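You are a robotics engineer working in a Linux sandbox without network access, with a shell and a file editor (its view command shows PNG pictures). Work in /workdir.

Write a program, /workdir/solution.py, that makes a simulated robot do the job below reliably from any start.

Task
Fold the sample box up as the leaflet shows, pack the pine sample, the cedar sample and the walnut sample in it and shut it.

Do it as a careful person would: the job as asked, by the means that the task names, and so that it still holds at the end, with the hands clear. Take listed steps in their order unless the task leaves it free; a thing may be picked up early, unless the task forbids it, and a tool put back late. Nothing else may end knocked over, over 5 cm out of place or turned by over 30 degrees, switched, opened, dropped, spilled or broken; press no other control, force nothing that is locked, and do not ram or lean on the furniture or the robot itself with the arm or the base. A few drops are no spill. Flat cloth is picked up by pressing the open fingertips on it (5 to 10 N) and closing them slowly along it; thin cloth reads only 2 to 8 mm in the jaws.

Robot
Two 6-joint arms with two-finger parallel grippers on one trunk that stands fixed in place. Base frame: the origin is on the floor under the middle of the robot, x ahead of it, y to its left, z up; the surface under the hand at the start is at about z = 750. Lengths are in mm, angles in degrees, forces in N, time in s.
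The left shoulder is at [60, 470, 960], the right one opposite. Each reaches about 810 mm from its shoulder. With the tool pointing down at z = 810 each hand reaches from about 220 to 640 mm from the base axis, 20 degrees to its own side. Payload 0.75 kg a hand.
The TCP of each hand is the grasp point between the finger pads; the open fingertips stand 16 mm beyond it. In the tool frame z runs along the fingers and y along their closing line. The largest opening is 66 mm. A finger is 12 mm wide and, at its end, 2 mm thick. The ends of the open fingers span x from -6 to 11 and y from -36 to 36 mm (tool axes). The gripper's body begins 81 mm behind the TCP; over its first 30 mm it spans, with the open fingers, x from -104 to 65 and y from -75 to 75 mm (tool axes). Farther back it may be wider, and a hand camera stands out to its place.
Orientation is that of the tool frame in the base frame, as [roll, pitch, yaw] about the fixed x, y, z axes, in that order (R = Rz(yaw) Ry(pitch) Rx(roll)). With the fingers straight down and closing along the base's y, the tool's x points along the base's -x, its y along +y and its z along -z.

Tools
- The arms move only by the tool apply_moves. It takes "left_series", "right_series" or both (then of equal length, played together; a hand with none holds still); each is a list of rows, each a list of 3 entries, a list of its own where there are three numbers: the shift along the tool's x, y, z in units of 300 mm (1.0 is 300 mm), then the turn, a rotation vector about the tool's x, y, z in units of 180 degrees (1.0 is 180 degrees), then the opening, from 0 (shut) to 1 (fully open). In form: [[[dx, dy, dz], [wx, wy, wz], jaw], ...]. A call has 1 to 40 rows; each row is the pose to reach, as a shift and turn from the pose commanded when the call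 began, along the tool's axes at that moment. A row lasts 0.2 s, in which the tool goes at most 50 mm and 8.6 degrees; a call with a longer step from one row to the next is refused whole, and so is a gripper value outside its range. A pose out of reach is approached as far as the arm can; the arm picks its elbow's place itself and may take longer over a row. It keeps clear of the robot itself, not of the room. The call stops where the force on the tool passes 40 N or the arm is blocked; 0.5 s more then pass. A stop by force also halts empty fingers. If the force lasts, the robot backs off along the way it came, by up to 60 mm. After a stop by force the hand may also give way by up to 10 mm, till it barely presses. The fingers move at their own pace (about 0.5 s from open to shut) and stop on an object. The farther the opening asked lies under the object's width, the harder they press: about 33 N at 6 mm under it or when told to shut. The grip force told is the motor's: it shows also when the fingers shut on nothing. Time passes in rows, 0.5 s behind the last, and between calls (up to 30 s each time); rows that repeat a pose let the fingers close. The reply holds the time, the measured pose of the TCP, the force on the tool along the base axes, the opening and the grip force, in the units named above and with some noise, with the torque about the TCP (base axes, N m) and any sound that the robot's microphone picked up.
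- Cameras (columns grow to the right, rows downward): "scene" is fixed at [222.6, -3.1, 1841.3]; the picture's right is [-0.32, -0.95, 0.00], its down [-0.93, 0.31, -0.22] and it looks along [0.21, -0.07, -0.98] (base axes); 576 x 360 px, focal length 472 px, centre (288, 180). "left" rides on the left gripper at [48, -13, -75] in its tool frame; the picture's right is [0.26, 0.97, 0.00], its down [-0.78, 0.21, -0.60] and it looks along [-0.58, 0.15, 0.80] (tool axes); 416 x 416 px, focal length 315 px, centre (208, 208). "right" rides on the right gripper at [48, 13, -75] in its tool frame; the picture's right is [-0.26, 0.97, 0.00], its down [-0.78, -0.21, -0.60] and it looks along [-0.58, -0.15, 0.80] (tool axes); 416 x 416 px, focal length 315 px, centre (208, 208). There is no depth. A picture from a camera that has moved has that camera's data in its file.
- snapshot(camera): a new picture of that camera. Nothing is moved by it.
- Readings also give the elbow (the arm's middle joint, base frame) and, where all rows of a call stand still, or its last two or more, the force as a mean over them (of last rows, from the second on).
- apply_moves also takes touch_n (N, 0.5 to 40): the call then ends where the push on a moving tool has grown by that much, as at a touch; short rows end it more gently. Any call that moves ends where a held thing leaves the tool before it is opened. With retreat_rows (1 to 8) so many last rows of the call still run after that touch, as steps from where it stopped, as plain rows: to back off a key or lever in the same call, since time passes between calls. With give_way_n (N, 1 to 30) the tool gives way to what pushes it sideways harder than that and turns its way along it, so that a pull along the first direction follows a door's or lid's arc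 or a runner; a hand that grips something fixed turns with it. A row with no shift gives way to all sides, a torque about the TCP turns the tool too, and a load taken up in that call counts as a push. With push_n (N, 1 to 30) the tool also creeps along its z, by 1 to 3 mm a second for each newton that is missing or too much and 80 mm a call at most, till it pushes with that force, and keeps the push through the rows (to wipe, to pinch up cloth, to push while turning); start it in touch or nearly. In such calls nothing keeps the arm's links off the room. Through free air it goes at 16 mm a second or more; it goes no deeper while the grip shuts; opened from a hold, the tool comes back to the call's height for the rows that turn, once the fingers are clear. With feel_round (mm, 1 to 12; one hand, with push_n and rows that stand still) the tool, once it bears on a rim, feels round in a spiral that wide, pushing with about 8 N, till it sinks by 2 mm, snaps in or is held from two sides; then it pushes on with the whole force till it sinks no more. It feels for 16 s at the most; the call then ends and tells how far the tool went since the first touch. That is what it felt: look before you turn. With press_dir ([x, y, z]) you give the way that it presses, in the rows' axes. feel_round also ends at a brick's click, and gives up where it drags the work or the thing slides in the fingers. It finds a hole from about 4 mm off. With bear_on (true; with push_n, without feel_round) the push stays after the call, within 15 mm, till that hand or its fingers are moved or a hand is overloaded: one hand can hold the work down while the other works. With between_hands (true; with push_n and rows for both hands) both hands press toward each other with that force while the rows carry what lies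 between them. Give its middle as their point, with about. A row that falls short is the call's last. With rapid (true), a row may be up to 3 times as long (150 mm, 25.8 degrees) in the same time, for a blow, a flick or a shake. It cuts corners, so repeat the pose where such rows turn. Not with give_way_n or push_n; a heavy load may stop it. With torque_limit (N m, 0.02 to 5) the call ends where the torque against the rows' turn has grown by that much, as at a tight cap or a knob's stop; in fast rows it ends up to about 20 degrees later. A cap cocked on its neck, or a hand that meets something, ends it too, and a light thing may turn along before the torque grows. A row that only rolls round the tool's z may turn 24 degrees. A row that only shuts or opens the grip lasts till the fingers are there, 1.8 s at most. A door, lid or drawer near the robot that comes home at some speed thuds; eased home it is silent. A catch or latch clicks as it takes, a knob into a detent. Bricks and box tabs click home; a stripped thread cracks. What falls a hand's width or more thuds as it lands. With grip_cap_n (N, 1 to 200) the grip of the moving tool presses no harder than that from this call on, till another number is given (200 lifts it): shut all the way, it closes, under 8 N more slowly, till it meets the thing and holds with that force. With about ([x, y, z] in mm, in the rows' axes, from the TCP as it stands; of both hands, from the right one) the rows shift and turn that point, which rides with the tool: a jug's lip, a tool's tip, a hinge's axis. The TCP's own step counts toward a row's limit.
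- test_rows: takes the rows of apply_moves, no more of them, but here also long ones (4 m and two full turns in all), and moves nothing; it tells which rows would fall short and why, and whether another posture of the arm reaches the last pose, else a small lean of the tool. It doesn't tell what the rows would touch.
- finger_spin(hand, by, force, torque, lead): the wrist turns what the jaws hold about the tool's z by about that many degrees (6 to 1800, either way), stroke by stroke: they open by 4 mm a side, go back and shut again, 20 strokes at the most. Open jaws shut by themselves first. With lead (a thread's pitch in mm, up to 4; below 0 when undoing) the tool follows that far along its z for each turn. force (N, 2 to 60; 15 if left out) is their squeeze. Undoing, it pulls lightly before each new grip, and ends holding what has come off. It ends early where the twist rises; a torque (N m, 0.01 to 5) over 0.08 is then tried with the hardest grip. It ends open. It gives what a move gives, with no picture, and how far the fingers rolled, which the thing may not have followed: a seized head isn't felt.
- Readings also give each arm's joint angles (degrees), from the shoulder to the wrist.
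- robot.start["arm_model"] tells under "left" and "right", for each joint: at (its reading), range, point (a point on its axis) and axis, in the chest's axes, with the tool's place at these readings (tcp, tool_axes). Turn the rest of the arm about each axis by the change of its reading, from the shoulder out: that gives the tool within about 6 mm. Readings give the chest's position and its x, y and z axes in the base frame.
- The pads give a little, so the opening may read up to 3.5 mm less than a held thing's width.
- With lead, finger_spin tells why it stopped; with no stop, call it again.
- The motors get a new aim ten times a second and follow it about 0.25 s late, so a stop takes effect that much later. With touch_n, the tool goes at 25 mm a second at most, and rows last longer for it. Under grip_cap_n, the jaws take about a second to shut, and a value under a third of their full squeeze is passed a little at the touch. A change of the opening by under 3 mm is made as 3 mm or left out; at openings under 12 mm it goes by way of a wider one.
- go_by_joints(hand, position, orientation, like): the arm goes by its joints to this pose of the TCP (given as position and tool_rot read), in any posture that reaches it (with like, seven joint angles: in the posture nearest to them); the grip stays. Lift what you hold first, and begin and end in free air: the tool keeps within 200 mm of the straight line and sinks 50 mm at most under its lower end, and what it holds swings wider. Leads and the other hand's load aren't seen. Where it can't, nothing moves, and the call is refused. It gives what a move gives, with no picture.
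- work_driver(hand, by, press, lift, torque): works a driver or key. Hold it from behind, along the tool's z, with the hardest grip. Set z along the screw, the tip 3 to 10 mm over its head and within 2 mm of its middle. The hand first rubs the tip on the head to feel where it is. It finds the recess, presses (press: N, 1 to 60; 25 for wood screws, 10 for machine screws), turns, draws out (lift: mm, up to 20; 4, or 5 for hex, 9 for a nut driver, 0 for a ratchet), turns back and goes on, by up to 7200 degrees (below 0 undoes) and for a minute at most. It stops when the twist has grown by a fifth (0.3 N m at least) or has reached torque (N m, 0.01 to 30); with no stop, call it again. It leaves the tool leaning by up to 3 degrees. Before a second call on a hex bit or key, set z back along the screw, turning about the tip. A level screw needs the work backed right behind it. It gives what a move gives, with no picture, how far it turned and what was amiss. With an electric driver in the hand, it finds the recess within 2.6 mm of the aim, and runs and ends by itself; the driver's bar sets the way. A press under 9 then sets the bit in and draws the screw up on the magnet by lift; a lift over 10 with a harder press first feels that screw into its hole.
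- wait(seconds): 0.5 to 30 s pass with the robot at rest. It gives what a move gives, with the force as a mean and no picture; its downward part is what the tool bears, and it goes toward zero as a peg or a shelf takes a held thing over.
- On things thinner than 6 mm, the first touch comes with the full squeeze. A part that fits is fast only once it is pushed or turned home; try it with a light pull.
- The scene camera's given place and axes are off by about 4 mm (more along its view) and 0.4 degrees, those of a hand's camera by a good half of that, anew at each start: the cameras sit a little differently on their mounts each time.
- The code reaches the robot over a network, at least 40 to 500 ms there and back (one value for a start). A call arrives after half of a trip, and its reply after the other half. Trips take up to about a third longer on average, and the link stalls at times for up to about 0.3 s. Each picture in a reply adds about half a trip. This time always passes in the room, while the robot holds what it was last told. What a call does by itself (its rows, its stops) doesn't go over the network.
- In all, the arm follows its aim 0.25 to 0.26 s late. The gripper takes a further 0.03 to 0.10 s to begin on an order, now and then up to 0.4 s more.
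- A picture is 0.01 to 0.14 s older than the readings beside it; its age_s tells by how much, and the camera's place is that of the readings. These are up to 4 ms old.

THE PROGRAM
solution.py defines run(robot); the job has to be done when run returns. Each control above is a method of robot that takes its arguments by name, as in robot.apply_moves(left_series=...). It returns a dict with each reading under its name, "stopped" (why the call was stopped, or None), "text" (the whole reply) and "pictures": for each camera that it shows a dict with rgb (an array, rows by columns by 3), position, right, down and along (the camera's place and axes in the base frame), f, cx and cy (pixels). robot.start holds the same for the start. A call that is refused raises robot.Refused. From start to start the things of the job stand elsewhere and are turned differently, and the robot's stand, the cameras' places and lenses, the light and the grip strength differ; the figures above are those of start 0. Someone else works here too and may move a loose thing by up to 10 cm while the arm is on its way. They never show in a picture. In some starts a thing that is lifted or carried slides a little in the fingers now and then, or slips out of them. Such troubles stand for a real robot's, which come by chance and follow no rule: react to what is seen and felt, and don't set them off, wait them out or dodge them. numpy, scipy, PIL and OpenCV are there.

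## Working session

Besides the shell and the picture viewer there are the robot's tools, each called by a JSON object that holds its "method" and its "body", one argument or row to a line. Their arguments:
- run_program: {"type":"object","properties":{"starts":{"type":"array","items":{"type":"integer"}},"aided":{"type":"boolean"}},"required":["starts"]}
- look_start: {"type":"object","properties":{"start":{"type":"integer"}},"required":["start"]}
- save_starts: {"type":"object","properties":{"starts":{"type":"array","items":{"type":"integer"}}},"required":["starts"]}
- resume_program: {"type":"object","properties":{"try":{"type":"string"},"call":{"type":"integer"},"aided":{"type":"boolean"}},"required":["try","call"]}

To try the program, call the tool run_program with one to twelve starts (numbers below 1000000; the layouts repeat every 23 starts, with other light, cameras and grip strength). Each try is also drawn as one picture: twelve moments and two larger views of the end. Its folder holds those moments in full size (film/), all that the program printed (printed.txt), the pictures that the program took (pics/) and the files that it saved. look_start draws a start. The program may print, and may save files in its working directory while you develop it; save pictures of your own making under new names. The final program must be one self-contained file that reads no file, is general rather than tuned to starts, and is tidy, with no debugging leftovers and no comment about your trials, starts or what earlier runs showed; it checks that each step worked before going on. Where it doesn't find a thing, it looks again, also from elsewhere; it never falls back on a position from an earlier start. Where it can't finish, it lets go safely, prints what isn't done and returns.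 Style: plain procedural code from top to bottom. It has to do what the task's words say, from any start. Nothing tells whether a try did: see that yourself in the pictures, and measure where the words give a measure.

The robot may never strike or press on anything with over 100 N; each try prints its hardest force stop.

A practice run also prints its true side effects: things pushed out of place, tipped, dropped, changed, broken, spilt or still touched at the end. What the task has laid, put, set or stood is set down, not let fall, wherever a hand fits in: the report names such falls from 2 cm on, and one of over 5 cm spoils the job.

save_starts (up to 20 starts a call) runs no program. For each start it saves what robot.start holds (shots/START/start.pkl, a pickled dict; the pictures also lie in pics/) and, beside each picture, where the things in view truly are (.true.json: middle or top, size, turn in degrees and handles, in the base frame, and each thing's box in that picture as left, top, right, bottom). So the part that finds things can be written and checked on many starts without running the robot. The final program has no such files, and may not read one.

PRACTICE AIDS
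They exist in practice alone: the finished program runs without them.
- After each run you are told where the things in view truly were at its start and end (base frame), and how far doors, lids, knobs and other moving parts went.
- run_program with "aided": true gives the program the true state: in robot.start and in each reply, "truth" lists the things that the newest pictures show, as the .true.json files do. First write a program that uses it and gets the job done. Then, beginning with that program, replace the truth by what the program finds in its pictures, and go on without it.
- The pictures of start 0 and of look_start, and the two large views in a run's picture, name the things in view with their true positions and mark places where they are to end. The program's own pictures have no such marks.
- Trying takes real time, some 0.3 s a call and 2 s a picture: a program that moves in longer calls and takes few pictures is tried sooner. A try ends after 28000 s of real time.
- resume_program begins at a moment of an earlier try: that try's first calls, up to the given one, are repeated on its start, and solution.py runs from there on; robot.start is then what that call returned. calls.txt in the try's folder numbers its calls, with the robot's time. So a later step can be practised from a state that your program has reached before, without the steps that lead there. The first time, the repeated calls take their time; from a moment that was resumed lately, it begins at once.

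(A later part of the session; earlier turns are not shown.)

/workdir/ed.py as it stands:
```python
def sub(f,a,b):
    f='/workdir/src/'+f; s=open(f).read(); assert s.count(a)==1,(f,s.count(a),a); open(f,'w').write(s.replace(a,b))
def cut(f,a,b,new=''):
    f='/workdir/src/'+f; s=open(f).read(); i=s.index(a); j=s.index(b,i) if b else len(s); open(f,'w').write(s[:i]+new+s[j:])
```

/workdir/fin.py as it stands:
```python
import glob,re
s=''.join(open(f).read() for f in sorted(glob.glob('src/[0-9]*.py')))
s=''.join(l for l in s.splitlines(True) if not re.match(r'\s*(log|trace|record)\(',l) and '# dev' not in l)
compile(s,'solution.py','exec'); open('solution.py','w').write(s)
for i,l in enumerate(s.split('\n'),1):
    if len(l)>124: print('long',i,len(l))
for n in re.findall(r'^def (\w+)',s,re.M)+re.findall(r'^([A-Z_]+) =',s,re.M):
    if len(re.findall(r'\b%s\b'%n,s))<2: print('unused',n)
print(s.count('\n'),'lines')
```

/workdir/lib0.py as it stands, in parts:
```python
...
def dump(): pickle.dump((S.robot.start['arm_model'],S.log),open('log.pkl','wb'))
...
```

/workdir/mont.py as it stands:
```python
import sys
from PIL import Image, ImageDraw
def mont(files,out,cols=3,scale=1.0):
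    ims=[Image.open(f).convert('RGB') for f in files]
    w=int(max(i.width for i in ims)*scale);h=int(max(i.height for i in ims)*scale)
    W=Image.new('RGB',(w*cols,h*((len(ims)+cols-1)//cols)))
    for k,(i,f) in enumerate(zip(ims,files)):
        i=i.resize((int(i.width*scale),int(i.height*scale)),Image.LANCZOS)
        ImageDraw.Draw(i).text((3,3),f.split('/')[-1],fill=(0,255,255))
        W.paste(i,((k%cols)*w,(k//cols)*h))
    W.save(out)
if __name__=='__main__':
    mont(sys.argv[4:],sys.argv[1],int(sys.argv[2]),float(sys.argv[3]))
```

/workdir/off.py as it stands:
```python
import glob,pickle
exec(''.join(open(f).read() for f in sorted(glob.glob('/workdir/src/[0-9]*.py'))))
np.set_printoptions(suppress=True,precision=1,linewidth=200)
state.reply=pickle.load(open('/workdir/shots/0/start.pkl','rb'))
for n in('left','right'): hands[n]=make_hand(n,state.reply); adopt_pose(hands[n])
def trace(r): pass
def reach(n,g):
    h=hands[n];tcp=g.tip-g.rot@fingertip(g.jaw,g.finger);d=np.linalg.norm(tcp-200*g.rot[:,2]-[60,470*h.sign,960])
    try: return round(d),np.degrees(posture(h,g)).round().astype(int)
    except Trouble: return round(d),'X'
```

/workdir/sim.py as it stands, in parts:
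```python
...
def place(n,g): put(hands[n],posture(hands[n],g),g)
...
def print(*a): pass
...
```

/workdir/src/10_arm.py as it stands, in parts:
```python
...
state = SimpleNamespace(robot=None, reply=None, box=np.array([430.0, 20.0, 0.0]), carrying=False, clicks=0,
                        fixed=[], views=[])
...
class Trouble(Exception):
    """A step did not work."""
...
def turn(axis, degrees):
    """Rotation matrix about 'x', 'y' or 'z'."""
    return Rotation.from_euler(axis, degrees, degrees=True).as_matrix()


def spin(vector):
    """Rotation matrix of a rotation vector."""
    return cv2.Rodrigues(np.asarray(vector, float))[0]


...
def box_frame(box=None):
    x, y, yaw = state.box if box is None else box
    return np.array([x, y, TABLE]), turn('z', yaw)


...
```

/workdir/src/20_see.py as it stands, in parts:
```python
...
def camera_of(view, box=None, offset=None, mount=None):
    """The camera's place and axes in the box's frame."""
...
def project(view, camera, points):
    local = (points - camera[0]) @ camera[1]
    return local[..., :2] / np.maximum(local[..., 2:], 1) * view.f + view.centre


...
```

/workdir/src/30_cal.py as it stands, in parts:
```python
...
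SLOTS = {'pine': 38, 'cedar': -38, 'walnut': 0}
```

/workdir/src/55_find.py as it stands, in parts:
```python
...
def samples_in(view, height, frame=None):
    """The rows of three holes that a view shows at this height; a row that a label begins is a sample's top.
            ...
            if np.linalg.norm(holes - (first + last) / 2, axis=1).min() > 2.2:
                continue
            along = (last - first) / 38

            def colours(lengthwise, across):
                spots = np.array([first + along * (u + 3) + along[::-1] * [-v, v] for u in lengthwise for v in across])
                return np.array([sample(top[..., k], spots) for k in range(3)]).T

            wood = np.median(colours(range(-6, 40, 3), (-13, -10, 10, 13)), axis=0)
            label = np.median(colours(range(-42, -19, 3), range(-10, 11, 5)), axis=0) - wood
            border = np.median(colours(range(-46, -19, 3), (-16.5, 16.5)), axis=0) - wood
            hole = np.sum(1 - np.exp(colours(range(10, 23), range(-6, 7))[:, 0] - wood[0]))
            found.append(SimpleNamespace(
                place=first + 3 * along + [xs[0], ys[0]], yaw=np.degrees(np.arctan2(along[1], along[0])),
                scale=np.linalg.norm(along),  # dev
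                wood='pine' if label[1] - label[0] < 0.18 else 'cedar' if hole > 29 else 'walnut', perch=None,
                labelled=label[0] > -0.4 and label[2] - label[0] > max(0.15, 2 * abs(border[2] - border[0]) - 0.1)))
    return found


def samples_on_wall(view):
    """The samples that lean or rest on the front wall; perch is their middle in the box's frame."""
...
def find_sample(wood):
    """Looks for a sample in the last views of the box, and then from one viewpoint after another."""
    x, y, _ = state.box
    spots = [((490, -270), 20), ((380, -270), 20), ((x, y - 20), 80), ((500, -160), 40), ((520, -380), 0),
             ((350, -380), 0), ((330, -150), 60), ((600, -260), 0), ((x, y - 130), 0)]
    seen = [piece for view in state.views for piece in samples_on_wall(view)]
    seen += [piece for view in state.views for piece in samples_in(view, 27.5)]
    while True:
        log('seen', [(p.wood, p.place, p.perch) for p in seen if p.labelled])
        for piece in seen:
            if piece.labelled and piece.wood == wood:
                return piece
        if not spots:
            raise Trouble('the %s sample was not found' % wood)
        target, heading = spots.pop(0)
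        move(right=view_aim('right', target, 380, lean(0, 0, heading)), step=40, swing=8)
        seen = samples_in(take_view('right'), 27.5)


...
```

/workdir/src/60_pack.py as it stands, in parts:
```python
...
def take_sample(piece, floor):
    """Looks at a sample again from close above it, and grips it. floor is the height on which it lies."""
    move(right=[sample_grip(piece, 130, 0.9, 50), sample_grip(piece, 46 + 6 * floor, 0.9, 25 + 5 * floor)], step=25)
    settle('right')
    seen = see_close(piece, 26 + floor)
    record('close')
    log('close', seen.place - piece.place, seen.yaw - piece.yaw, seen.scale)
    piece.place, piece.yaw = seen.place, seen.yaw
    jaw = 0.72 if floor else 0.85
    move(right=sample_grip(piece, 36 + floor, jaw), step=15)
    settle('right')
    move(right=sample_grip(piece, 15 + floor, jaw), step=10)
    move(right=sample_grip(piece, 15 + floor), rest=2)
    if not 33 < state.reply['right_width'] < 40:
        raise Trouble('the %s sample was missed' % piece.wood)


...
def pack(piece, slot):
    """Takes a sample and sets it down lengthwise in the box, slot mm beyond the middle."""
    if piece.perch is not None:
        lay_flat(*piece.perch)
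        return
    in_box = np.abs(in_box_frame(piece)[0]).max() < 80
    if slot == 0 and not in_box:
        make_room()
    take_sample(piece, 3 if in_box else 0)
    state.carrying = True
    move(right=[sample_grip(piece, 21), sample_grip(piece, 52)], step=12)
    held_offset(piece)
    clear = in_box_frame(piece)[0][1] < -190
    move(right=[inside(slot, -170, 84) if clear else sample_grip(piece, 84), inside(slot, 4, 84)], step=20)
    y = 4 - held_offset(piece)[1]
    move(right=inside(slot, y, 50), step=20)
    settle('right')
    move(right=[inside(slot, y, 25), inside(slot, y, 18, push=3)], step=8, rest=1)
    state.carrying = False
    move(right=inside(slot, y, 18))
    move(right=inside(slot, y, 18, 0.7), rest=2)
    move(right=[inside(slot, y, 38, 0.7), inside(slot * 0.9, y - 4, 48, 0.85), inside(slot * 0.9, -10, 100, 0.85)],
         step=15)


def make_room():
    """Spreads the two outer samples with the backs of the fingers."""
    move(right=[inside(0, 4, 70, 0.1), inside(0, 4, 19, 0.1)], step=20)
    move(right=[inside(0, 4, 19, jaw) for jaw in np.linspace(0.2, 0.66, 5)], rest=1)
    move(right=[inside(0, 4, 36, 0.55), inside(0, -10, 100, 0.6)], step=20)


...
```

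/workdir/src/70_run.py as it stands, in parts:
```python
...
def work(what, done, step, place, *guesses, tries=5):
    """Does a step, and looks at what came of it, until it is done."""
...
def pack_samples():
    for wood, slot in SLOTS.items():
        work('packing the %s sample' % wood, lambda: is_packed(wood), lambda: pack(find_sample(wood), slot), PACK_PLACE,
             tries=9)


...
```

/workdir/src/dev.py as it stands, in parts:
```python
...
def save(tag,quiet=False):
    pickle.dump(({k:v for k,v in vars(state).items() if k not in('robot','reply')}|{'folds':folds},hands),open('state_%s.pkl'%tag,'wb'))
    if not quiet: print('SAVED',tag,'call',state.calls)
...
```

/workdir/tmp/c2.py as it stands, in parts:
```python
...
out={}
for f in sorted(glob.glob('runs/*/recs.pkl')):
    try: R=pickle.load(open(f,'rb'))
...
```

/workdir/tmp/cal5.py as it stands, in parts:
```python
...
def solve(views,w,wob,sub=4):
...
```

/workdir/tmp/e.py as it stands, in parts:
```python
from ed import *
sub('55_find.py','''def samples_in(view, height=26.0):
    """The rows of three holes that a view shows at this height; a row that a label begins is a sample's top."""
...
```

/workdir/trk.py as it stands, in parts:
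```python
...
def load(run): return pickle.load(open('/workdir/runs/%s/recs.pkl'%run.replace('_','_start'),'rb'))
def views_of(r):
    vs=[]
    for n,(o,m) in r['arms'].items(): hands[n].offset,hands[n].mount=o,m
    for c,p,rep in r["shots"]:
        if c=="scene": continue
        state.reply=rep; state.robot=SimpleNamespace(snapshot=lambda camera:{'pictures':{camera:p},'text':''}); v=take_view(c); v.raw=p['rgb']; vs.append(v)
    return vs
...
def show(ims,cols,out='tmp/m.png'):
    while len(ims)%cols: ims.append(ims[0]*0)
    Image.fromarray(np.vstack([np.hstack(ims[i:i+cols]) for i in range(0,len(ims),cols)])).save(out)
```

View /workdir/tmp/a.png

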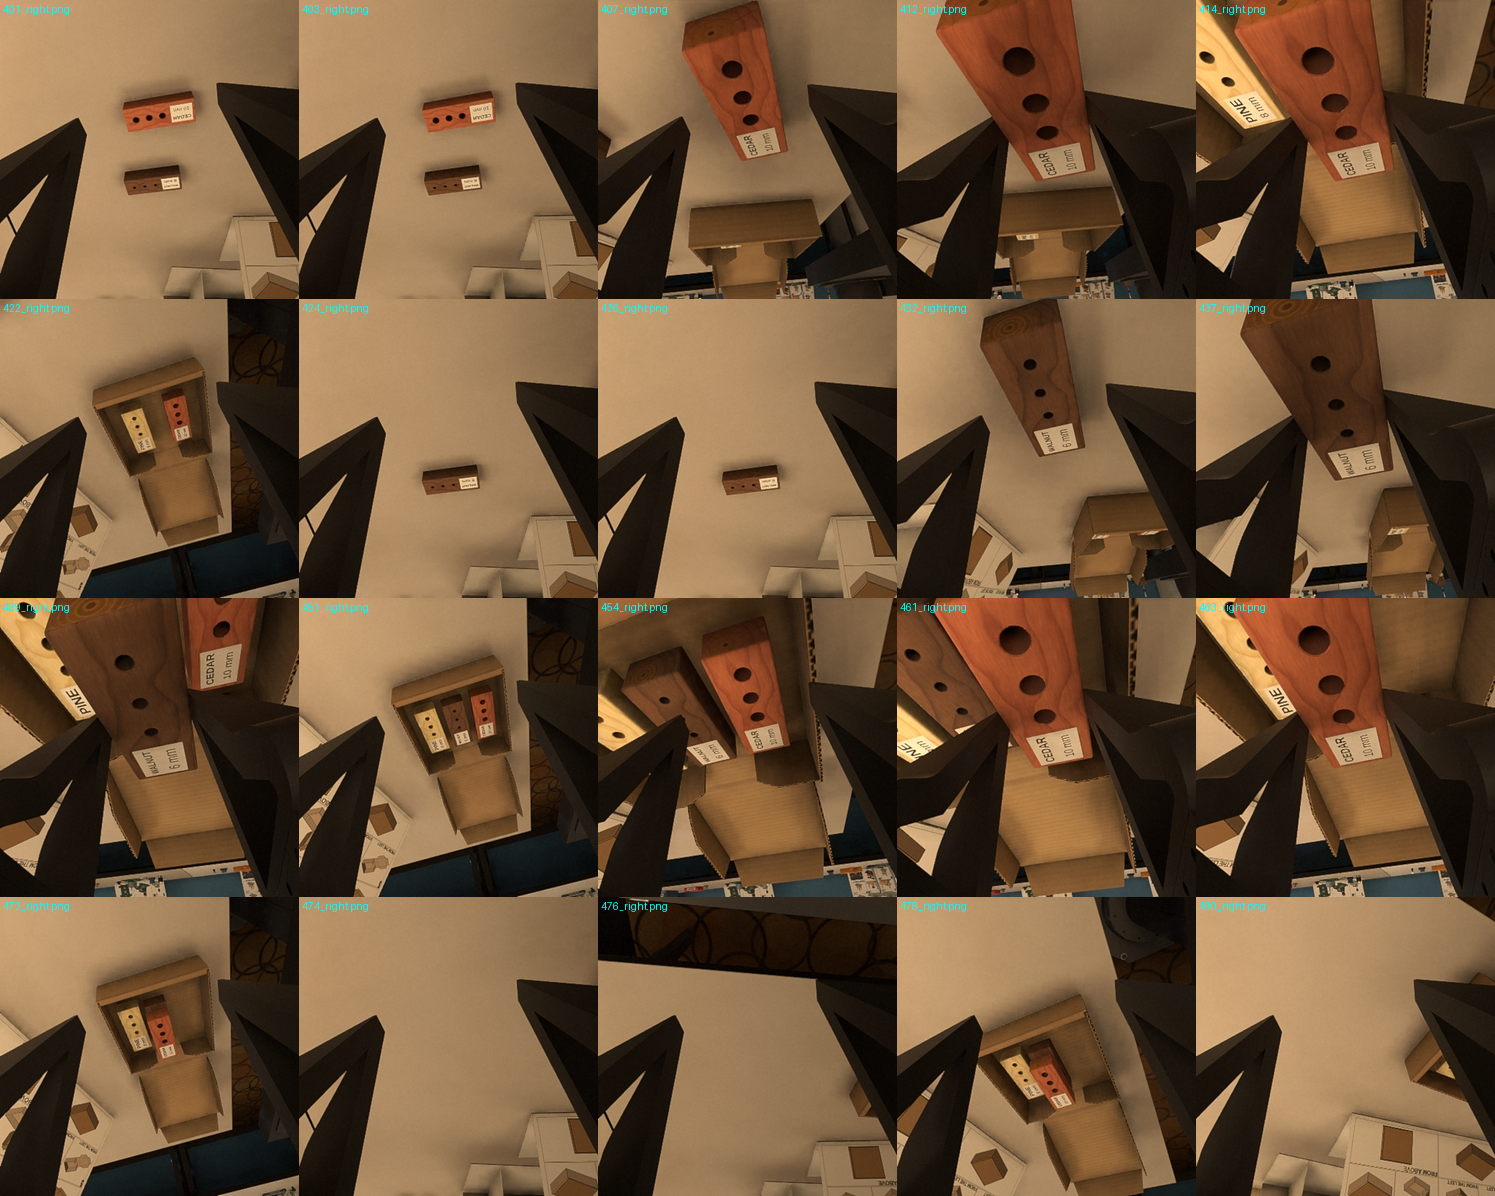

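```bash
cd /workdir && python3 - <<'E'
from ed import *
sub('55_find.py',"scale=np.linalg.norm(along),  # dev","scale=np.linalg.norm(along), feat=(label, wood, hole, border),  # dev")
E
cat > tmp/f1.py <<'E'
exec(open('trk.py').read())
import glob
rows=[]
for f in sorted(glob.glob('runs/*/recs.pkl')):
    run=f.split('/')[1]
    if int(run[:3])<60: continue
    try: R=pickle.load(open(f,'rb'))
    except Exception: continue
    S={}; 
    for r in R:
        if r['tag']=='look':
            S.update(r['samples'])
        if not r.get('arms') or r['anchor'] is None or not ('pack' in r['step'] or 'flap' in r['step'] or r['call']<40): continue
        if r['tag']=='held': continue
        try: vs=views_of(r)
        except Exception as e: continue
        state.box=r['est'][0]
        for i,v in enumerate(vs):
            if r['tag']=='look' and i<len(vs)-2: continue
            for p in samples_in(v,27.5):
                if not p.labelled: continue
                d={w:np.linalg.norm(p.place-r['anchor'][:2]-t[:2]) for w,t in S.items() if t[4]<5}
                if not d: continue
                w=min(d,key=d.get)
                if d[w]>16: continue
                cam=camera_of(v,(0,0,0))[0]; dist=np.linalg.norm(cam-[*p.place,27])
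                rows.append((run,r['call'],w,p.wood,v.hand.name,dist,*p.feat))
pickle.dump(rows,open('tmp/feat.pkl','wb')); print(len(rows),len({r[0][4:] for r in rows}))
print([(r[0],r[1],r[2],r[3],r[4],round(r[5])) for r in rows if r[2]!=r[3]])
import matplotlib; matplotlib.use('Agg'); import matplotlib.pyplot as plt
fig,ax=plt.subplots(1,3,figsize=(15,5))
for w,c in(('pine','gold'),('cedar','r'),('walnut','k')):
    q=[r for r in rows if r[2]==w]; L=np.array([r[6] for r in q]); H=np.array([r[8] for r in q]); D=np.array([r[5] for r in q])
    ax[0].plot(L[:,0],L[:,1]-L[:,0],'.',c=c); ax[1].plot(D,H,'.',c=c); ax[2].plot(H,L[:,0],'.',c=c)
ax[0].set_title('label R vs G-R');ax[1].set_title('dist vs hole');ax[2].set_title('hole vs label R')
plt.tight_layout();plt.savefig('tmp/a.png',dpi=90)
E
time python3 tmp/f1.py
```

```text
Traceback (most recent call last):
  File "/workdir/tmp/f1.py", line 13, in <module>
    if not r.get('arms') or r['anchor'] is None or not ('pack' in r['step'] or 'flap' in r['step'] or r['call']<40): continue
                                                                  ~^^^^^^^^
KeyError: 'step'

real	0m0.539s
user	0m0.577s
sys	0m0.057s
```

```bash
cd /workdir && sed -i "s/if not r.get('arms') or/if not r.get('arms') or 'step' not in r or/" tmp/f1.py && time python3 tmp/f1.py 2>&1 | tail -5 | cut -c1-1500
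```

```text
Traceback (most recent call last):
  File "/workdir/tmp/f1.py", line 30, in <module>
    import matplotlib; matplotlib.use('Agg'); import matplotlib.pyplot as plt
    ^^^^^^^^^^^^^^^^^
ModuleNotFoundError: No module named 'matplotlib'
real	0m14.622s
user	0m13.949s
sys	0m1.419s
```

```bash
cd /workdir && cat > tmp/f2.py <<'E'
import pickle,numpy as np,cv2
from PIL import Image
rows=pickle.load(open('tmp/feat.pkl','rb')); print(len(rows),len({r[0][4:] for r in rows}))
print([(r[0],r[1],r[2],r[3],r[4],round(r[5])) for r in rows if r[2]!=r[3]])
def plot(fx,fy,title):
    im=np.full((450,500,3),255,np.uint8); X=np.array([fx(r) for r in rows]);Y=np.array([fy(r) for r in rows])
    for r,x,y in zip(rows,X,Y):
        cv2.circle(im,(int(30+440*(x-X.min())/np.ptp(X)),int(420-380*(y-Y.min())/np.ptp(Y))),2,{'pine':(220,180,0),'cedar':(255,0,0),'walnut':(0,0,0)}[r[2]],-1)
    cv2.putText(im,'%s x %.2f..%.2f y %.2f..%.2f'%(title,X.min(),X.max(),Y.min(),Y.max()),(5,15),0,.45,(0,0,255),1); return im
Image.fromarray(np.hstack([plot(lambda r:r[6][0],lambda r:r[6][1]-r[6][0],'labR, G-R'),plot(lambda r:r[5],lambda r:r[8],'dist, hole'),plot(lambda r:r[8],lambda r:r[6][0],'hole, labR')])).save('tmp/a.png')
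E
python3 tmp/f2.py
```

```text
471 20
[('063_start22', 31, 'cedar', 'walnut', 'left', 622), ('072_start100', 39, 'cedar', 'walnut', 'left', 670), ('074_start201', 39, 'cedar', 'walnut', 'left', 700), ('074_start201', 307, 'cedar', 'walnut', 'left', 813), ('074_start201', 320, 'cedar', 'walnut', 'left', 794), ('074_start201', 346, 'cedar', 'walnut', 'left', 792), ('078_start300', 30, 'cedar', 'walnut', 'left', 713), ('078_start300', 39, 'cedar', 'walnut', 'left', 761), ('078_start300', 315, 'cedar', 'walnut', 'left', 862), ('078_start300', 352, 'cedar', 'walnut', 'left', 844), ('078_start303', 406, 'walnut', 'cedar', 'right', 138), ('078_start304', 39, 'cedar', 'walnut', 'left', 709), ('078_start304', 350, 'cedar', 'walnut', 'left', 802), ('080_start305', 30, 'cedar', 'walnut', 'left', 682), ('080_start305', 39, 'cedar', 'walnut', 'left', 717), ('080_start305', 328, 'cedar', 'walnut', 'left', 838), ('080_start305', 353, 'cedar', 'walnut', 'left', 838), ('080_start305', 382, 'cedar', 'walnut', 'left', 837), ('080_start305', 406, 'cedar', 'walnut', 'left', 835), ('080_start306', 437, 'walnut', 'cedar', 'right', 130), ('086_start401', 38, 'cedar', 'walnut', 'left', 728)]
```

View /workdir/tmp/a.png

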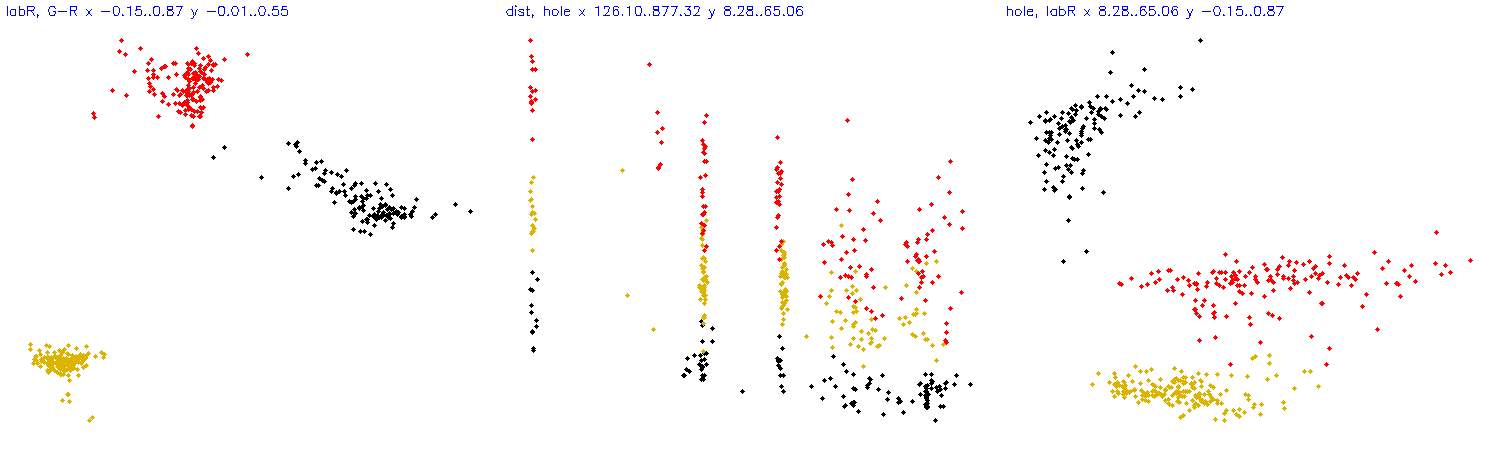

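```bash
cd /workdir && cat > tmp/f3.py <<'E'
import pickle,numpy as np
np.set_printoptions(suppress=True,precision=2,linewidth=200)
rows=[r for r in pickle.load(open('tmp/feat.pkl','rb')) if r[2]!='pine']
y=np.array([r[2]=='cedar' for r in rows])
L=np.array([r[6] for r in rows]);H=np.array([r[8] for r in rows]);W=np.array([r[7] for r in rows]);D=np.array([r[5] for r in rows])
def lda(name,X):
    a,b=X[y],X[~y]; w=np.linalg.solve(np.atleast_2d(np.cov(a.T)+np.cov(b.T)),a.mean(0)-b.mean(0)); w/=np.abs(w).max(); rep(name+str(w),X@w)
def rep(name,s): print(name,'cedar',np.percentile(s[y],[0,2,50,100]),'walnut',np.percentile(s[~y],[0,50,98,100]),'d %.1f'%((s[y].mean()-s[~y].mean())/(s[y].std()+s[~y].std())))
lda('R,G-R',np.c_[L[:,0],L[:,1]-L[:,0]]); lda('R,G-R,B-G',np.c_[L[:,0],L[:,1]-L[:,0],L[:,2]-L[:,1]]); lda('R,G-R,H',np.c_[L[:,0],L[:,1]-L[:,0],H/100]); lda('R,G-R,logH',np.c_[L[:,0],L[:,1]-L[:,0],np.log(H)])
rep('G-R',L[:,1]-L[:,0]); rep('G-R-R/3+H/250',L[:,1]-L[:,0]-L[:,0]/3+H/250)
rep('G-R-R/4+H/300',L[:,1]-L[:,0]-L[:,0]/4+H/300)
for st in sorted({r[0].split('start')[1] for r in rows}):
    m=np.array([r[0].endswith('start'+st) for r in rows])
    print(st,np.median(L[m&y],0) if (m&y).any() else '',np.median(L[m&~y],0) if (m&~y).any() else '',end=' | ')
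E
python3 tmp/f3.py
```

```text
R,G-R[-0.29  1.  ] cedar [0.36 0.37 0.42 0.53] walnut [0.05 0.12 0.27 0.31] d 3.4
R,G-R,B-G[-0.41  1.   -0.95] cedar [0.   0.09 0.13 0.23] walnut [-0.27 -0.18 -0.07 -0.04] d 3.9
R,G-R,H[-0.94  1.    0.73] cedar [0.39 0.41 0.56 0.8 ] walnut [-0.35 -0.19  0.07  0.22] d 3.8
R,G-R,logH[-1.    0.82  0.27] cedar [0.99 1.   1.18 1.42] walnut [0.16 0.35 0.61 0.77] d 4.3
G-R cedar [0.42 0.44 0.49 0.55] walnut [0.27 0.31 0.4  0.4 ] d 3.0
G-R-R/3+H/250 cedar [0.46 0.48 0.56 0.7 ] walnut [0.09 0.15 0.29 0.35] d 3.7
G-R-R/4+H/300 cedar [0.47 0.48 0.56 0.67] walnut [0.14 0.2  0.32 0.37] d 3.6
100 [0.18 0.65 0.92] [0.6  0.92 1.16] | 101 [0.21 0.66 0.94] [0.6  0.91 1.15] | 102 [0.15 0.68 0.98] [0.58 0.92 1.21] | 104 [0.23 0.68 0.94] [0.61 0.9  1.11] | 105 [0.22 0.67 0.93] [0.66 0.95 1.18] | 200 [0.25 0.72 0.98] [0.68 0.98 1.21] | 201 [0.22 0.7  0.96] [0.64 0.94 1.19] | 202 [0.23 0.71 0.97] [0.67 0.96 1.2 ] | 203 [0.21 0.68 0.95] [0.57 0.9  1.18] | 204 [0.24 0.7  0.95] [0.65 0.94 1.16] | 22 [0.2  0.66 0.91] [0.68 0.97 1.21] | 300 [0.23 0.7  0.98] [0.67 0.96 1.21] | 303 [0.23 0.7  0.96] [0.66 0.95 1.16] | 304 [0.25 0.73 0.99] [0.63 0.96 1.19] | 305 [0.22 0.71 0.97] [0.64 0.95 1.19] | 306 [0.2  0.66 0.92] [0.57 0.92 1.2 ] | 307 [0.22 0.68 0.94] [0.54 0.89 1.16] | 401 [0.25 0.7  0.96]  | 9 [0.04 0.52 0.89] [0.39 0.74 1.08] | 
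```

```bash
cd /workdir && python3 - <<'E'
from ed import *
sub('55_find.py',"""            found.append(SimpleNamespace(
""","""            cedar = label[1] - 2 * label[0] + hole / 130 > 0.3      # redder and lighter than walnut, with wider holes
            found.append(SimpleNamespace(
""")
sub('55_find.py',"'cedar' if hole > 29 else","'cedar' if cedar else")
sub('55_find.py',"seen += [piece for view in state.views for piece","seen += [piece for view in state.views[::-1] for piece")
sub('60_pack.py',"""    piece.place, piece.yaw = seen.place, seen.yaw
""","""    if seen.labelled and seen.wood != piece.wood:
        raise Trouble('the %s sample lies where the %s sample was thought to be' % (seen.wood, piece.wood))
    piece.place, piece.yaw = seen.place, seen.yaw
""")
sub('60_pack.py',"""    if slot == 0 and not in_box:
        make_room()
""","""    if in_box:
        slot *= 1.25
    elif slot == 0:
        make_room()
""")
sub('70_run.py',"""    for wood, slot in SLOTS.items():
        work('packing""",'''    """Packs one sample after another, and then makes sure that all three still lie in their places."""
    for wood, slot in [*SLOTS.items()] * 2:
        work('packing''')
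E
cat >> tmp/f3.py <<'E'
print(); rep('new',L[:,1]-2*L[:,0]+H/130)
E
python3 tmp/f3.py | tail -1
cat > tmp/f4.py <<'E'
exec(open('trk.py').read())
import json,glob,sys
# pictures of unaided runs, with the camera as given in the json
for run in sys.argv[1:]:
  out=[]
  for f in sorted(glob.glob('runs/%s/pics/*.png'%run))[1:]:
    if 'scene' in f or int(f.split('/')[-1][:3])<340: continue
    j=json.load(open(f[:-3]+'json')); j=j.get('camera',j) if isinstance(j.get('camera'),dict) else j
    rgb=ndimage.gaussian_filter(np.array(Image.open(f).convert('RGB')).astype(float),(.8,.8,0))+4
    v=SimpleNamespace(rgb=rgb,f=j['f'],centre=np.array([j['cx'],j['cy']])-.5)
    camera_of=lambda v,b=None:(np.array(j['position'])-[0,0,750],np.array([j['right'],j['down'],j['along']]).T)
    for p in samples_in(v,27.5):
        if p.labelled and p.wood!='pine': out.append((round(p.feat[0][1]-2*p.feat[0][0]+p.feat[2]/130,2),f.split('/')[-1][:5],round(p.feat[2])))
  out.sort(); print(run,len(out),[(float(a),b,c) for a,b,c in out if .05<a<.5])
E
head -c 600 runs/087_start407/pics/451_right.json; python3 tmp/f4.py 087_start407 087_start404 087_start405 087_start406 087_start408 087_start424 085_start400 085_start402 085_start403
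```

```text
new cedar [0.39 0.4  0.56 0.82] walnut [-0.39 -0.22  0.05  0.21] d 3.8
{"position": [401.1, -218.4, 1106.4], "right": [-0.9334, 0.32, 0.162], "down": [0.3415, 0.6554, 0.6736], "along": [0.1094, 0.6841, -0.7211], "f": 315.0, "cx": 208.0, "cy": 208.0, "age_s": 0.049}087_start407 19 [(0.4699999988079071, '450_l', 28)]
087_start404 17 [(0.41999998688697815, '354_l', 25), (0.41999998688697815, '382_l', 24), (0.4300000071525574, '477_l', 29), (0.47999998927116394, '450_l', 34)]
087_start405 17 [(0.4699999988079071, '478_l', 42)]
087_start406 15 [(0.47999998927116394, '364_l', 35)]
087_start408 17 []
087_start424 15 [(0.44999998807907104, '471_l', 37), (0.47999998927116394, '440_l', 38)]
085_start400 18 [(0.44999998807907104, '458_l', 33), (0.4699999988079071, '340_l', 24), (0.4699999988079071, '353_l', 23), (0.4699999988079071, '401_l', 23), (0.47999998927116394, '430_l', 33)]
085_start402 16 []
085_start403 13 [(0.46000000834465027, '435_l', 30), (0.47999998927116394, '367_l', 28), (0.49000000953674316, '409_l', 36)]
```

```bash
cd /workdir && cat > tmp/f5.py <<'E'
exec(open('trk.py').read())
import json,glob,sys
for a in sys.argv[1:]:
  run,w=a.split(':'); out=[]
  for f in sorted(glob.glob('runs/%s/pics/*right.png'%run))[1:]:
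    if int(f.split('/')[-1][:3])<340: continue
    j=json.load(open(f[:-3]+'json'))
    rgb=ndimage.gaussian_filter(np.array(Image.open(f).convert('RGB')).astype(float),(.8,.8,0))+4
    v=SimpleNamespace(rgb=rgb,f=j['f'],centre=np.array([j['cx'],j['cy']])-.5)
    camera_of=lambda v,b=None:(np.array(j['position'])-[0,0,750],np.array([j['right'],j['down'],j['along']]).T)
    out+=['%s:%d,%d'%(f.split('/')[-1][:3],*p.place) for p in samples_in(v,27.5) if p.labelled and p.wood==w and p.place[1]<-100]
  print(a,*out)
E
python3 tmp/f5.py 087_start424:pine 087_start404:pine 087_start408:cedar
for r in runs/07[2-9]* runs/080*; do [ -f $r/log.txt ] && echo -n "$(basename $r) " && grep "^==" $r/log.txt | awk '{print ($3 ~ /^0\./ ? $3":-" : $4":"$3)}' | sort | head -3 | tr '\n' ' ' && echo; done
python3 - <<'E'
import pickle,numpy as np
rows=pickle.load(open('/workdir/tmp/feat.pkl','rb'))
for w in('pine','cedar','walnut'):
    q=[r for r in rows if r[2]==w]
    print(w,np.percentile([r[6][2]-r[6][0] for r in q],[0,2,50]).round(2),np.percentile([r[6][2]-r[6][0]-max(.15,2*abs(r[9][2]-r[9][0])-.1) for r in q],[0,2,10,50]).round(2))
E
```

```text
087_start424:pine 379:343,-296
087_start404:pine 401:377,-407
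087_start408:cedar 414:411,-263
072_start100 0.93:- 0.93:w 0.94:- 
072_start101 0.92:- 0.92:w 0.93:- 
072_start102 0.93:w 0.94:- 
072_start103 0.91:- 0.92:- 0.92:- 
072_start104 0.93:- 0.93:- 0.93:w 
072_start105 0.93:- 0.93:- 0.93:w 
073_start200 0.93:- 0.93:- 0.94:- 
073_start201 
073_start202 0.82:stl 0.85:ltfw 0.86:ltfw 
074_start200 0.82:stl 0.85:ltfw 0.88:ftfw 
074_start201 0.83:ltfw 0.86:stl 0.87:ftfw 
074_start203 0.84:ltfw 0.86:stl 0.88:rtfw 
074_start204 0.83:stl 0.84:ltfw 0.89:ftfw 
075_start204 
077_start204 
078_start300 0.84:ltfw 0.89:rtfw 0.90:ftfw 
078_start303 0.86:ltfw 0.89:rtfw 0.90:ftfw 
078_start304 0.87:ltfw 0.88:stl 0.89:ltfw 
080_start305 0.84:ltfw 0.89:ftfw 0.89:rtfw 
080_start306 0.83:ltfw 0.84:stl 0.86:ltfw 
080_start307 0.86:ltfw 0.87:stl 0.89:rtfw 
pine [0.18 0.23 0.32] [0.01 0.07 0.13 0.17]
cedar [0.67 0.69 0.75] [0.01 0.05 0.11 0.42]
walnut [0.47 0.49 0.55] [0.01 0.04 0.12 0.34]
```

```bash
cd /workdir && f(){ ls runs/087_start$1/pics/*right.png | awk -F/ -v a=$2 '{n=substr($4,1,3)+0; if(n>=a) print}' | head -6; }; python3 mont.py tmp/a.png 6 0.6 $(f 424 365) $(f 404 372) $(f 408 400)
```

```text
(no output)
```

View /workdir/tmp/a.png

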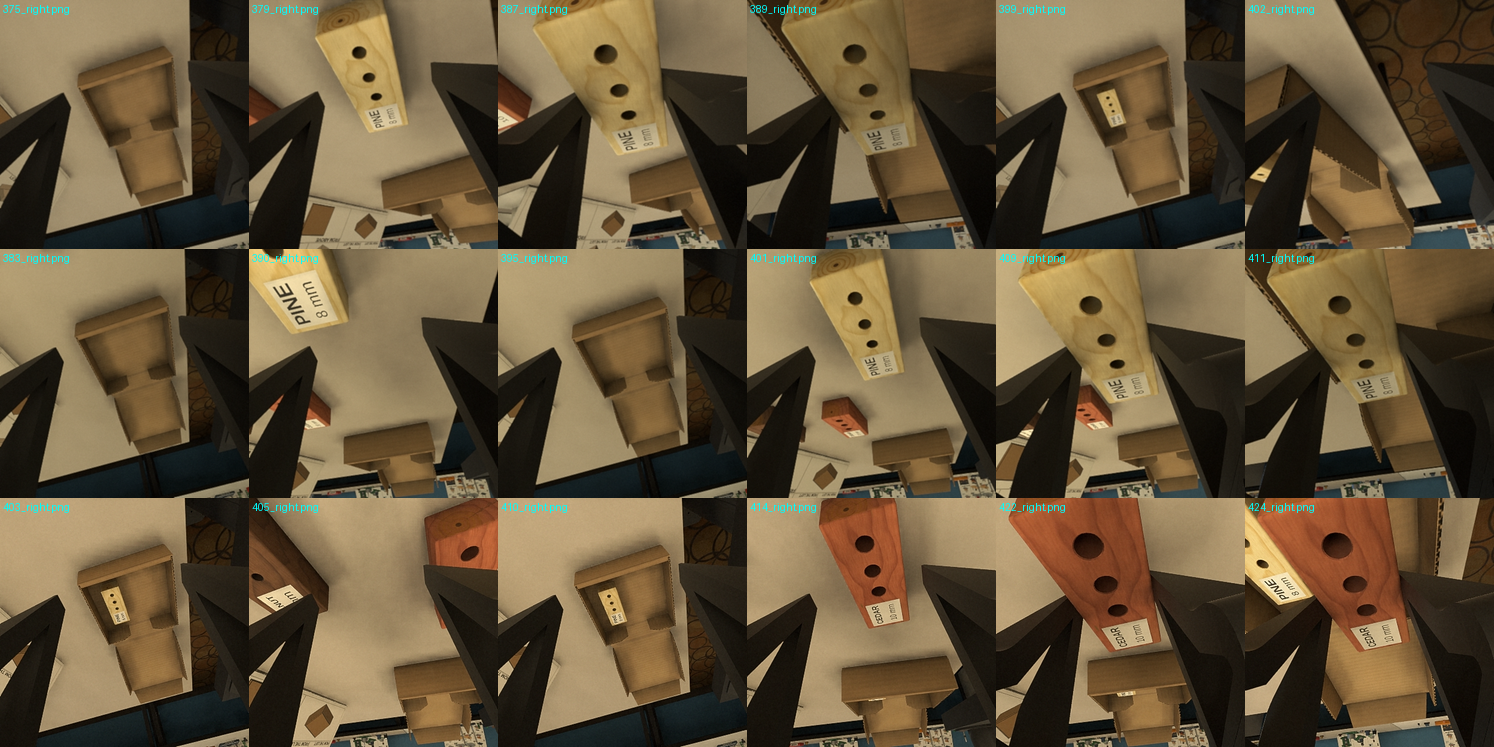

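```bash
cd /workdir && cat > tmp/f6.py <<'E'
exec(open('trk.py').read())
import json,glob,sys
ims=[]
for f in sys.argv[1:]:
    j=json.load(open(f[:-3]+'json')); raw=np.array(Image.open(f).convert('RGB'))
    rgb=ndimage.gaussian_filter(raw.astype(float),(.8,.8,0))+4
    v=SimpleNamespace(rgb=rgb,f=j['f'],centre=np.array([j['cx'],j['cy']])-.5)
    cam=(np.array(j['position'])-[0,0,750],np.array([j['right'],j['down'],j['along']]).T)
    camera_of=lambda v,b=None:cam
    im=cv2.resize(raw,None,fx=1.6,fy=1.6,interpolation=cv2.INTER_CUBIC)
    for p in samples_in(v,27.5):
        print(f[-14:],p.place,round(p.yaw),p.wood,p.labelled,*[np.round(x,2).tolist() for x in p.feat])
        if p.labelled: cv2.circle(im,np.int32(project(v,cam,np.array([*p.place,27.5]))*1.6).tolist(),12,(0,255,0),1)
    ims.append(im)
show(ims,2,'tmp/a.png')
E
ls runs/087_start424/pics | sed -n '/^39/p;/^40/p' | grep png | tr '\n' ' '; python3 tmp/f6.py runs/087_start424/pics/398_left.png runs/087_start424/pics/399_right.png | sed -E 's/([0-9]\.[0-9]{2})[0-9]+/\1/g'
```

```text
398_left.png 399_right.png 402_right.png 407_left.png 408_right.png s/398_left.png [442.9 -43.6] 91 pine False [-1.22, -1.36, -1.38] [5.28, 5.13, 4.65] 26.55 [-1.29, -1.40, -1.40]
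s/398_left.png [442.1  -7.4] -89 pine True [-0.07, -0.0, 0.21] [5.28, 5.13, 4.65] 26.45 [-0.17, -0.15, -0.11]
/399_right.png [440.   15.1] 90 pine False [-1.10, -1.23, -1.37] [5.26, 5.09, 4.59] 27.76 [-1.00, -1.08, -1.10]
/399_right.png [440.   47.9] -90 pine True [-0.05, 0.02, 0.28] [5.26, 5.09, 4.59] 27.97 [-0.07, -0.05, 0.0]
```

View /workdir/tmp/a.png

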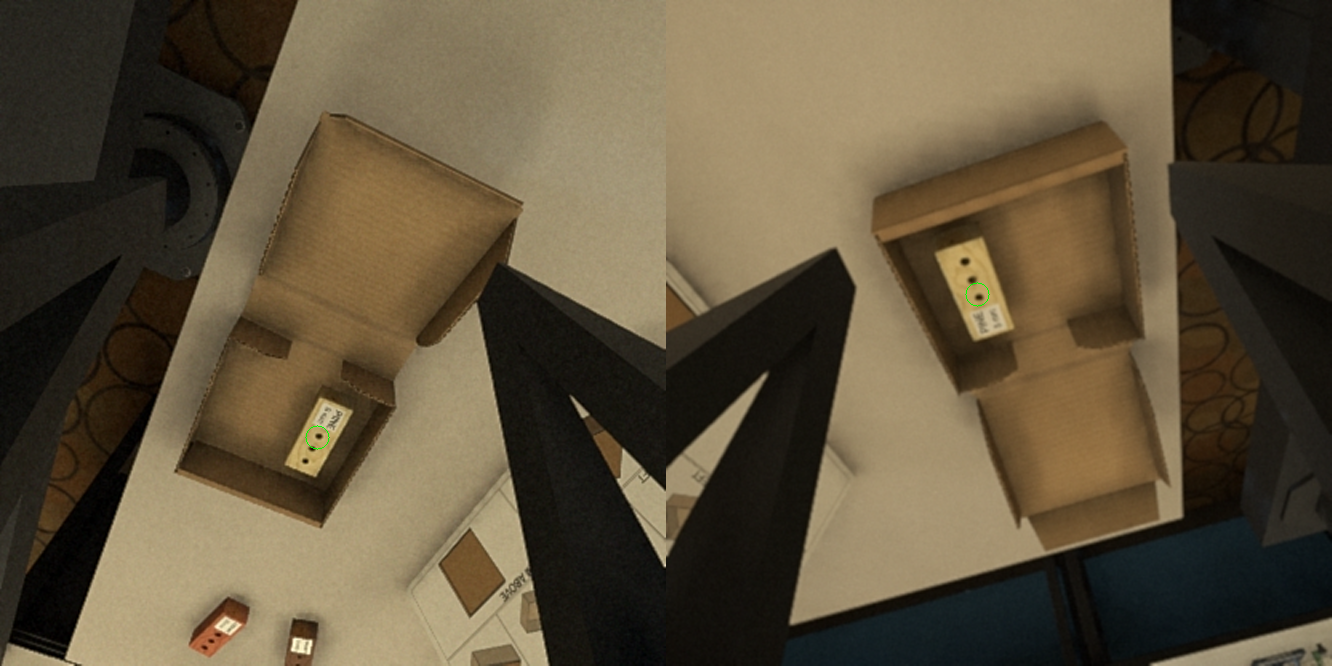

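```bash
cd /workdir && python3 - <<'E'
from ed import *
sub('55_find.py',"feat=(label, wood, hole, border),","feat=(label, wood, hole, border, colours(range(-6, 40, 3), (-13, -10, 10, 13)), [depth[int(p[1]), int(p[0])] for p in (first, (first + last) / 2, last)]),")
E
cat > tmp/f7.py <<'E'
exec(open('trk.py').read())
import glob,json,sys
rng=np.random.default_rng(0); rows=[]; real=camera_of; part=int(sys.argv[1])
def jit(cam): return cam[0]+rng.normal(size=3)*2, spin(rng.normal(size=3)*.003)@cam[1]
for k,f in enumerate(sorted(glob.glob('runs/*/recs.pkl'))):
    run=f.split('/')[1]
    if int(run[:3])<70 or k%2!=part: continue
    R=pickle.load(open(f,'rb')); S={}
    for r in R:
        if r['tag']=='look': S.update(r['samples'])
        if r['anchor'] is None or r['tag']=='held' or not ('pack' in r['step'] or 'flap' in r['step']): continue
        vs=views_of(r); state.box=r['est'][0]
        for i,v in enumerate(vs):
            if r['tag']=='look' and i<len(vs)-2: continue
            for rep in range(4):
                c0=jit(real(v,(0,0,0))); c1=jit(real(v)); camera_of=lambda v,b=None: c1 if b is None else c0
                for p in samples_in(v,27.5)+(samples_on_wall(v) if r['tag']=='look' else []):
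                    if not p.labelled: continue
                    o,ax=box_frame(); xy=p.place if p.perch is None else (o+ax@p.perch)[:2]
                    d={w:np.linalg.norm(xy-r['anchor'][:2]-t[:2]) for w,t in S.items()}
                    if len(d)<3: continue
                    w=min(d,key=d.get); rows.append((run,r['call'],w,p.wood,v.hand.name,d[w],p.feat,xy,p.perch))
if part==0:
  for f in ['runs/087_start424/pics/398_left.png','runs/087_start424/pics/407_left.png']:
    j=json.load(open(f[:-3]+'json')); raw=np.array(Image.open(f).convert('RGB'))
    v=SimpleNamespace(rgb=ndimage.gaussian_filter(raw.astype(float),(.8,.8,0))+4,f=j['f'],centre=np.array([j['cx'],j['cy']])-.5)
    for rep in range(60):
        c0=jit((np.array(j['position'])-[0,0,750],turn('x',2.5)@np.array([j['right'],j['down'],j['along']]).T)); camera_of=lambda v,b=None:c0
        for p in samples_in(v,27.5):
            if p.labelled and p.place[0]<390 and p.place[1]>-200: rows.append(('424',0,'',p.wood,'left',99,p.feat,p.place,None))
pickle.dump(rows,open('tmp/fp%d.pkl'%part,'wb'))
E
(python3 tmp/f7.py 0 & python3 tmp/f7.py 1; wait); cat > tmp/f8.py <<'E'
import pickle,numpy as np
np.set_printoptions(suppress=True,precision=2,linewidth=200)
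rows=pickle.load(open('tmp/fp0.pkl','rb'))+pickle.load(open('tmp/fp1.pkl','rb'))
def feats(r):
    label,wood,hole,border,c,d=r[6]
    return np.array([np.percentile(np.abs(c-wood).max(1),80),min(d),hole,label[2]-label[0],np.abs(border).max()])
T=np.array([feats(r) for r in rows if r[5]<25]); print(len(T),'spread mindepth hole blue border'); print(np.percentile(T,[0,1,5,50,95,99,100],axis=0))
print('wrong wood',[(r[0],r[1],r[2],r[3]) for r in rows if r[5]<25 and r[2]!=r[3]])
seen=set()
for r in rows:
    k=(r[0],r[1],r[3],r[4],tuple((r[7]//30).astype(int)))
    if r[5]>=25 and k not in seen: seen.add(k); print(r[0],r[1],r[2],r[3],r[4],round(r[5]),r[7],r[8] is not None,feats(r))
E
python3 tmp/f8.py | head -50
```

```text
1499 spread mindepth hole blue border
[[ 0.02  0.11  8.27  0.18  0.  ]
 [ 0.03  0.12 10.02  0.23  0.02]
 [ 0.03  0.16 11.86  0.29  0.05]
 [ 0.06  0.72 29.38  0.54  0.11]
 [ 0.12  1.29 52.34  0.82  0.34]
 [ 0.15  1.51 60.27  0.85  0.41]
 [ 0.18  2.29 64.    0.9   0.57]]
wrong wood []
424 0  cedar left 99 [255.45 -41.  ] False [  1.79   0.11 122.87   0.41   0.68]
424 0  pine left 99 [257.53 -39.08] False [  1.65   0.1  126.63   0.23   0.54]
080_start305 353 pine pine left 162 [257.45 -30.47] False [  1.8    0.09 115.5    0.27   0.67]
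```

```bash
cd /workdir && python3 - <<'E'
from ed import *
cut('55_find.py',"            wood = np.median(colours(range(-6","    return found",'''            grain = colours(range(-6, 40, 3), (-13, -10, 10, 13))
            wood = np.median(grain, axis=0)
            label = np.median(colours(range(-42, -19, 3), range(-10, 11, 5)), axis=0) - wood
            border = np.median(colours(range(-46, -19, 3), (-16.5, 16.5)), axis=0) - wood
            hole = np.sum(1 - np.exp(colours(range(10, 23), range(-6, 7))[:, 0] - wood[0]))
            even = np.percentile(np.abs(grain - wood).max(1), 80) < 0.35
            white = label[0] > -0.4 and label[2] - label[0] > max(0.15, 2 * abs(border[2] - border[0]) - 0.1)
            cedar = label[1] - 2 * label[0] + hole / 130 > 0.3      # redder and lighter than walnut, with wider holes
            found.append(SimpleNamespace(
                place=first + 3 * along + [xs[0], ys[0]], yaw=np.degrees(np.arctan2(along[1], along[0])), perch=None,
                scale=np.linalg.norm(along), feat=(label, wood, hole, border, grain, [0]),  # dev
                wood='pine' if label[1] - label[0] < 0.18 else 'cedar' if cedar else 'walnut', labelled=even and white))
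''')
E
(python3 tmp/f7.py 0 & python3 tmp/f7.py 1; wait); python3 tmp/f8.py | tail -4; cp -r src bak/src088; python3 fin.py
```

```text
 [ 0.12  0.   52.34  0.82  0.34]
 [ 0.15  0.   60.27  0.85  0.41]
 [ 0.18  0.   64.    0.9   0.57]]
wrong wood []
unused run
1646 lines
```

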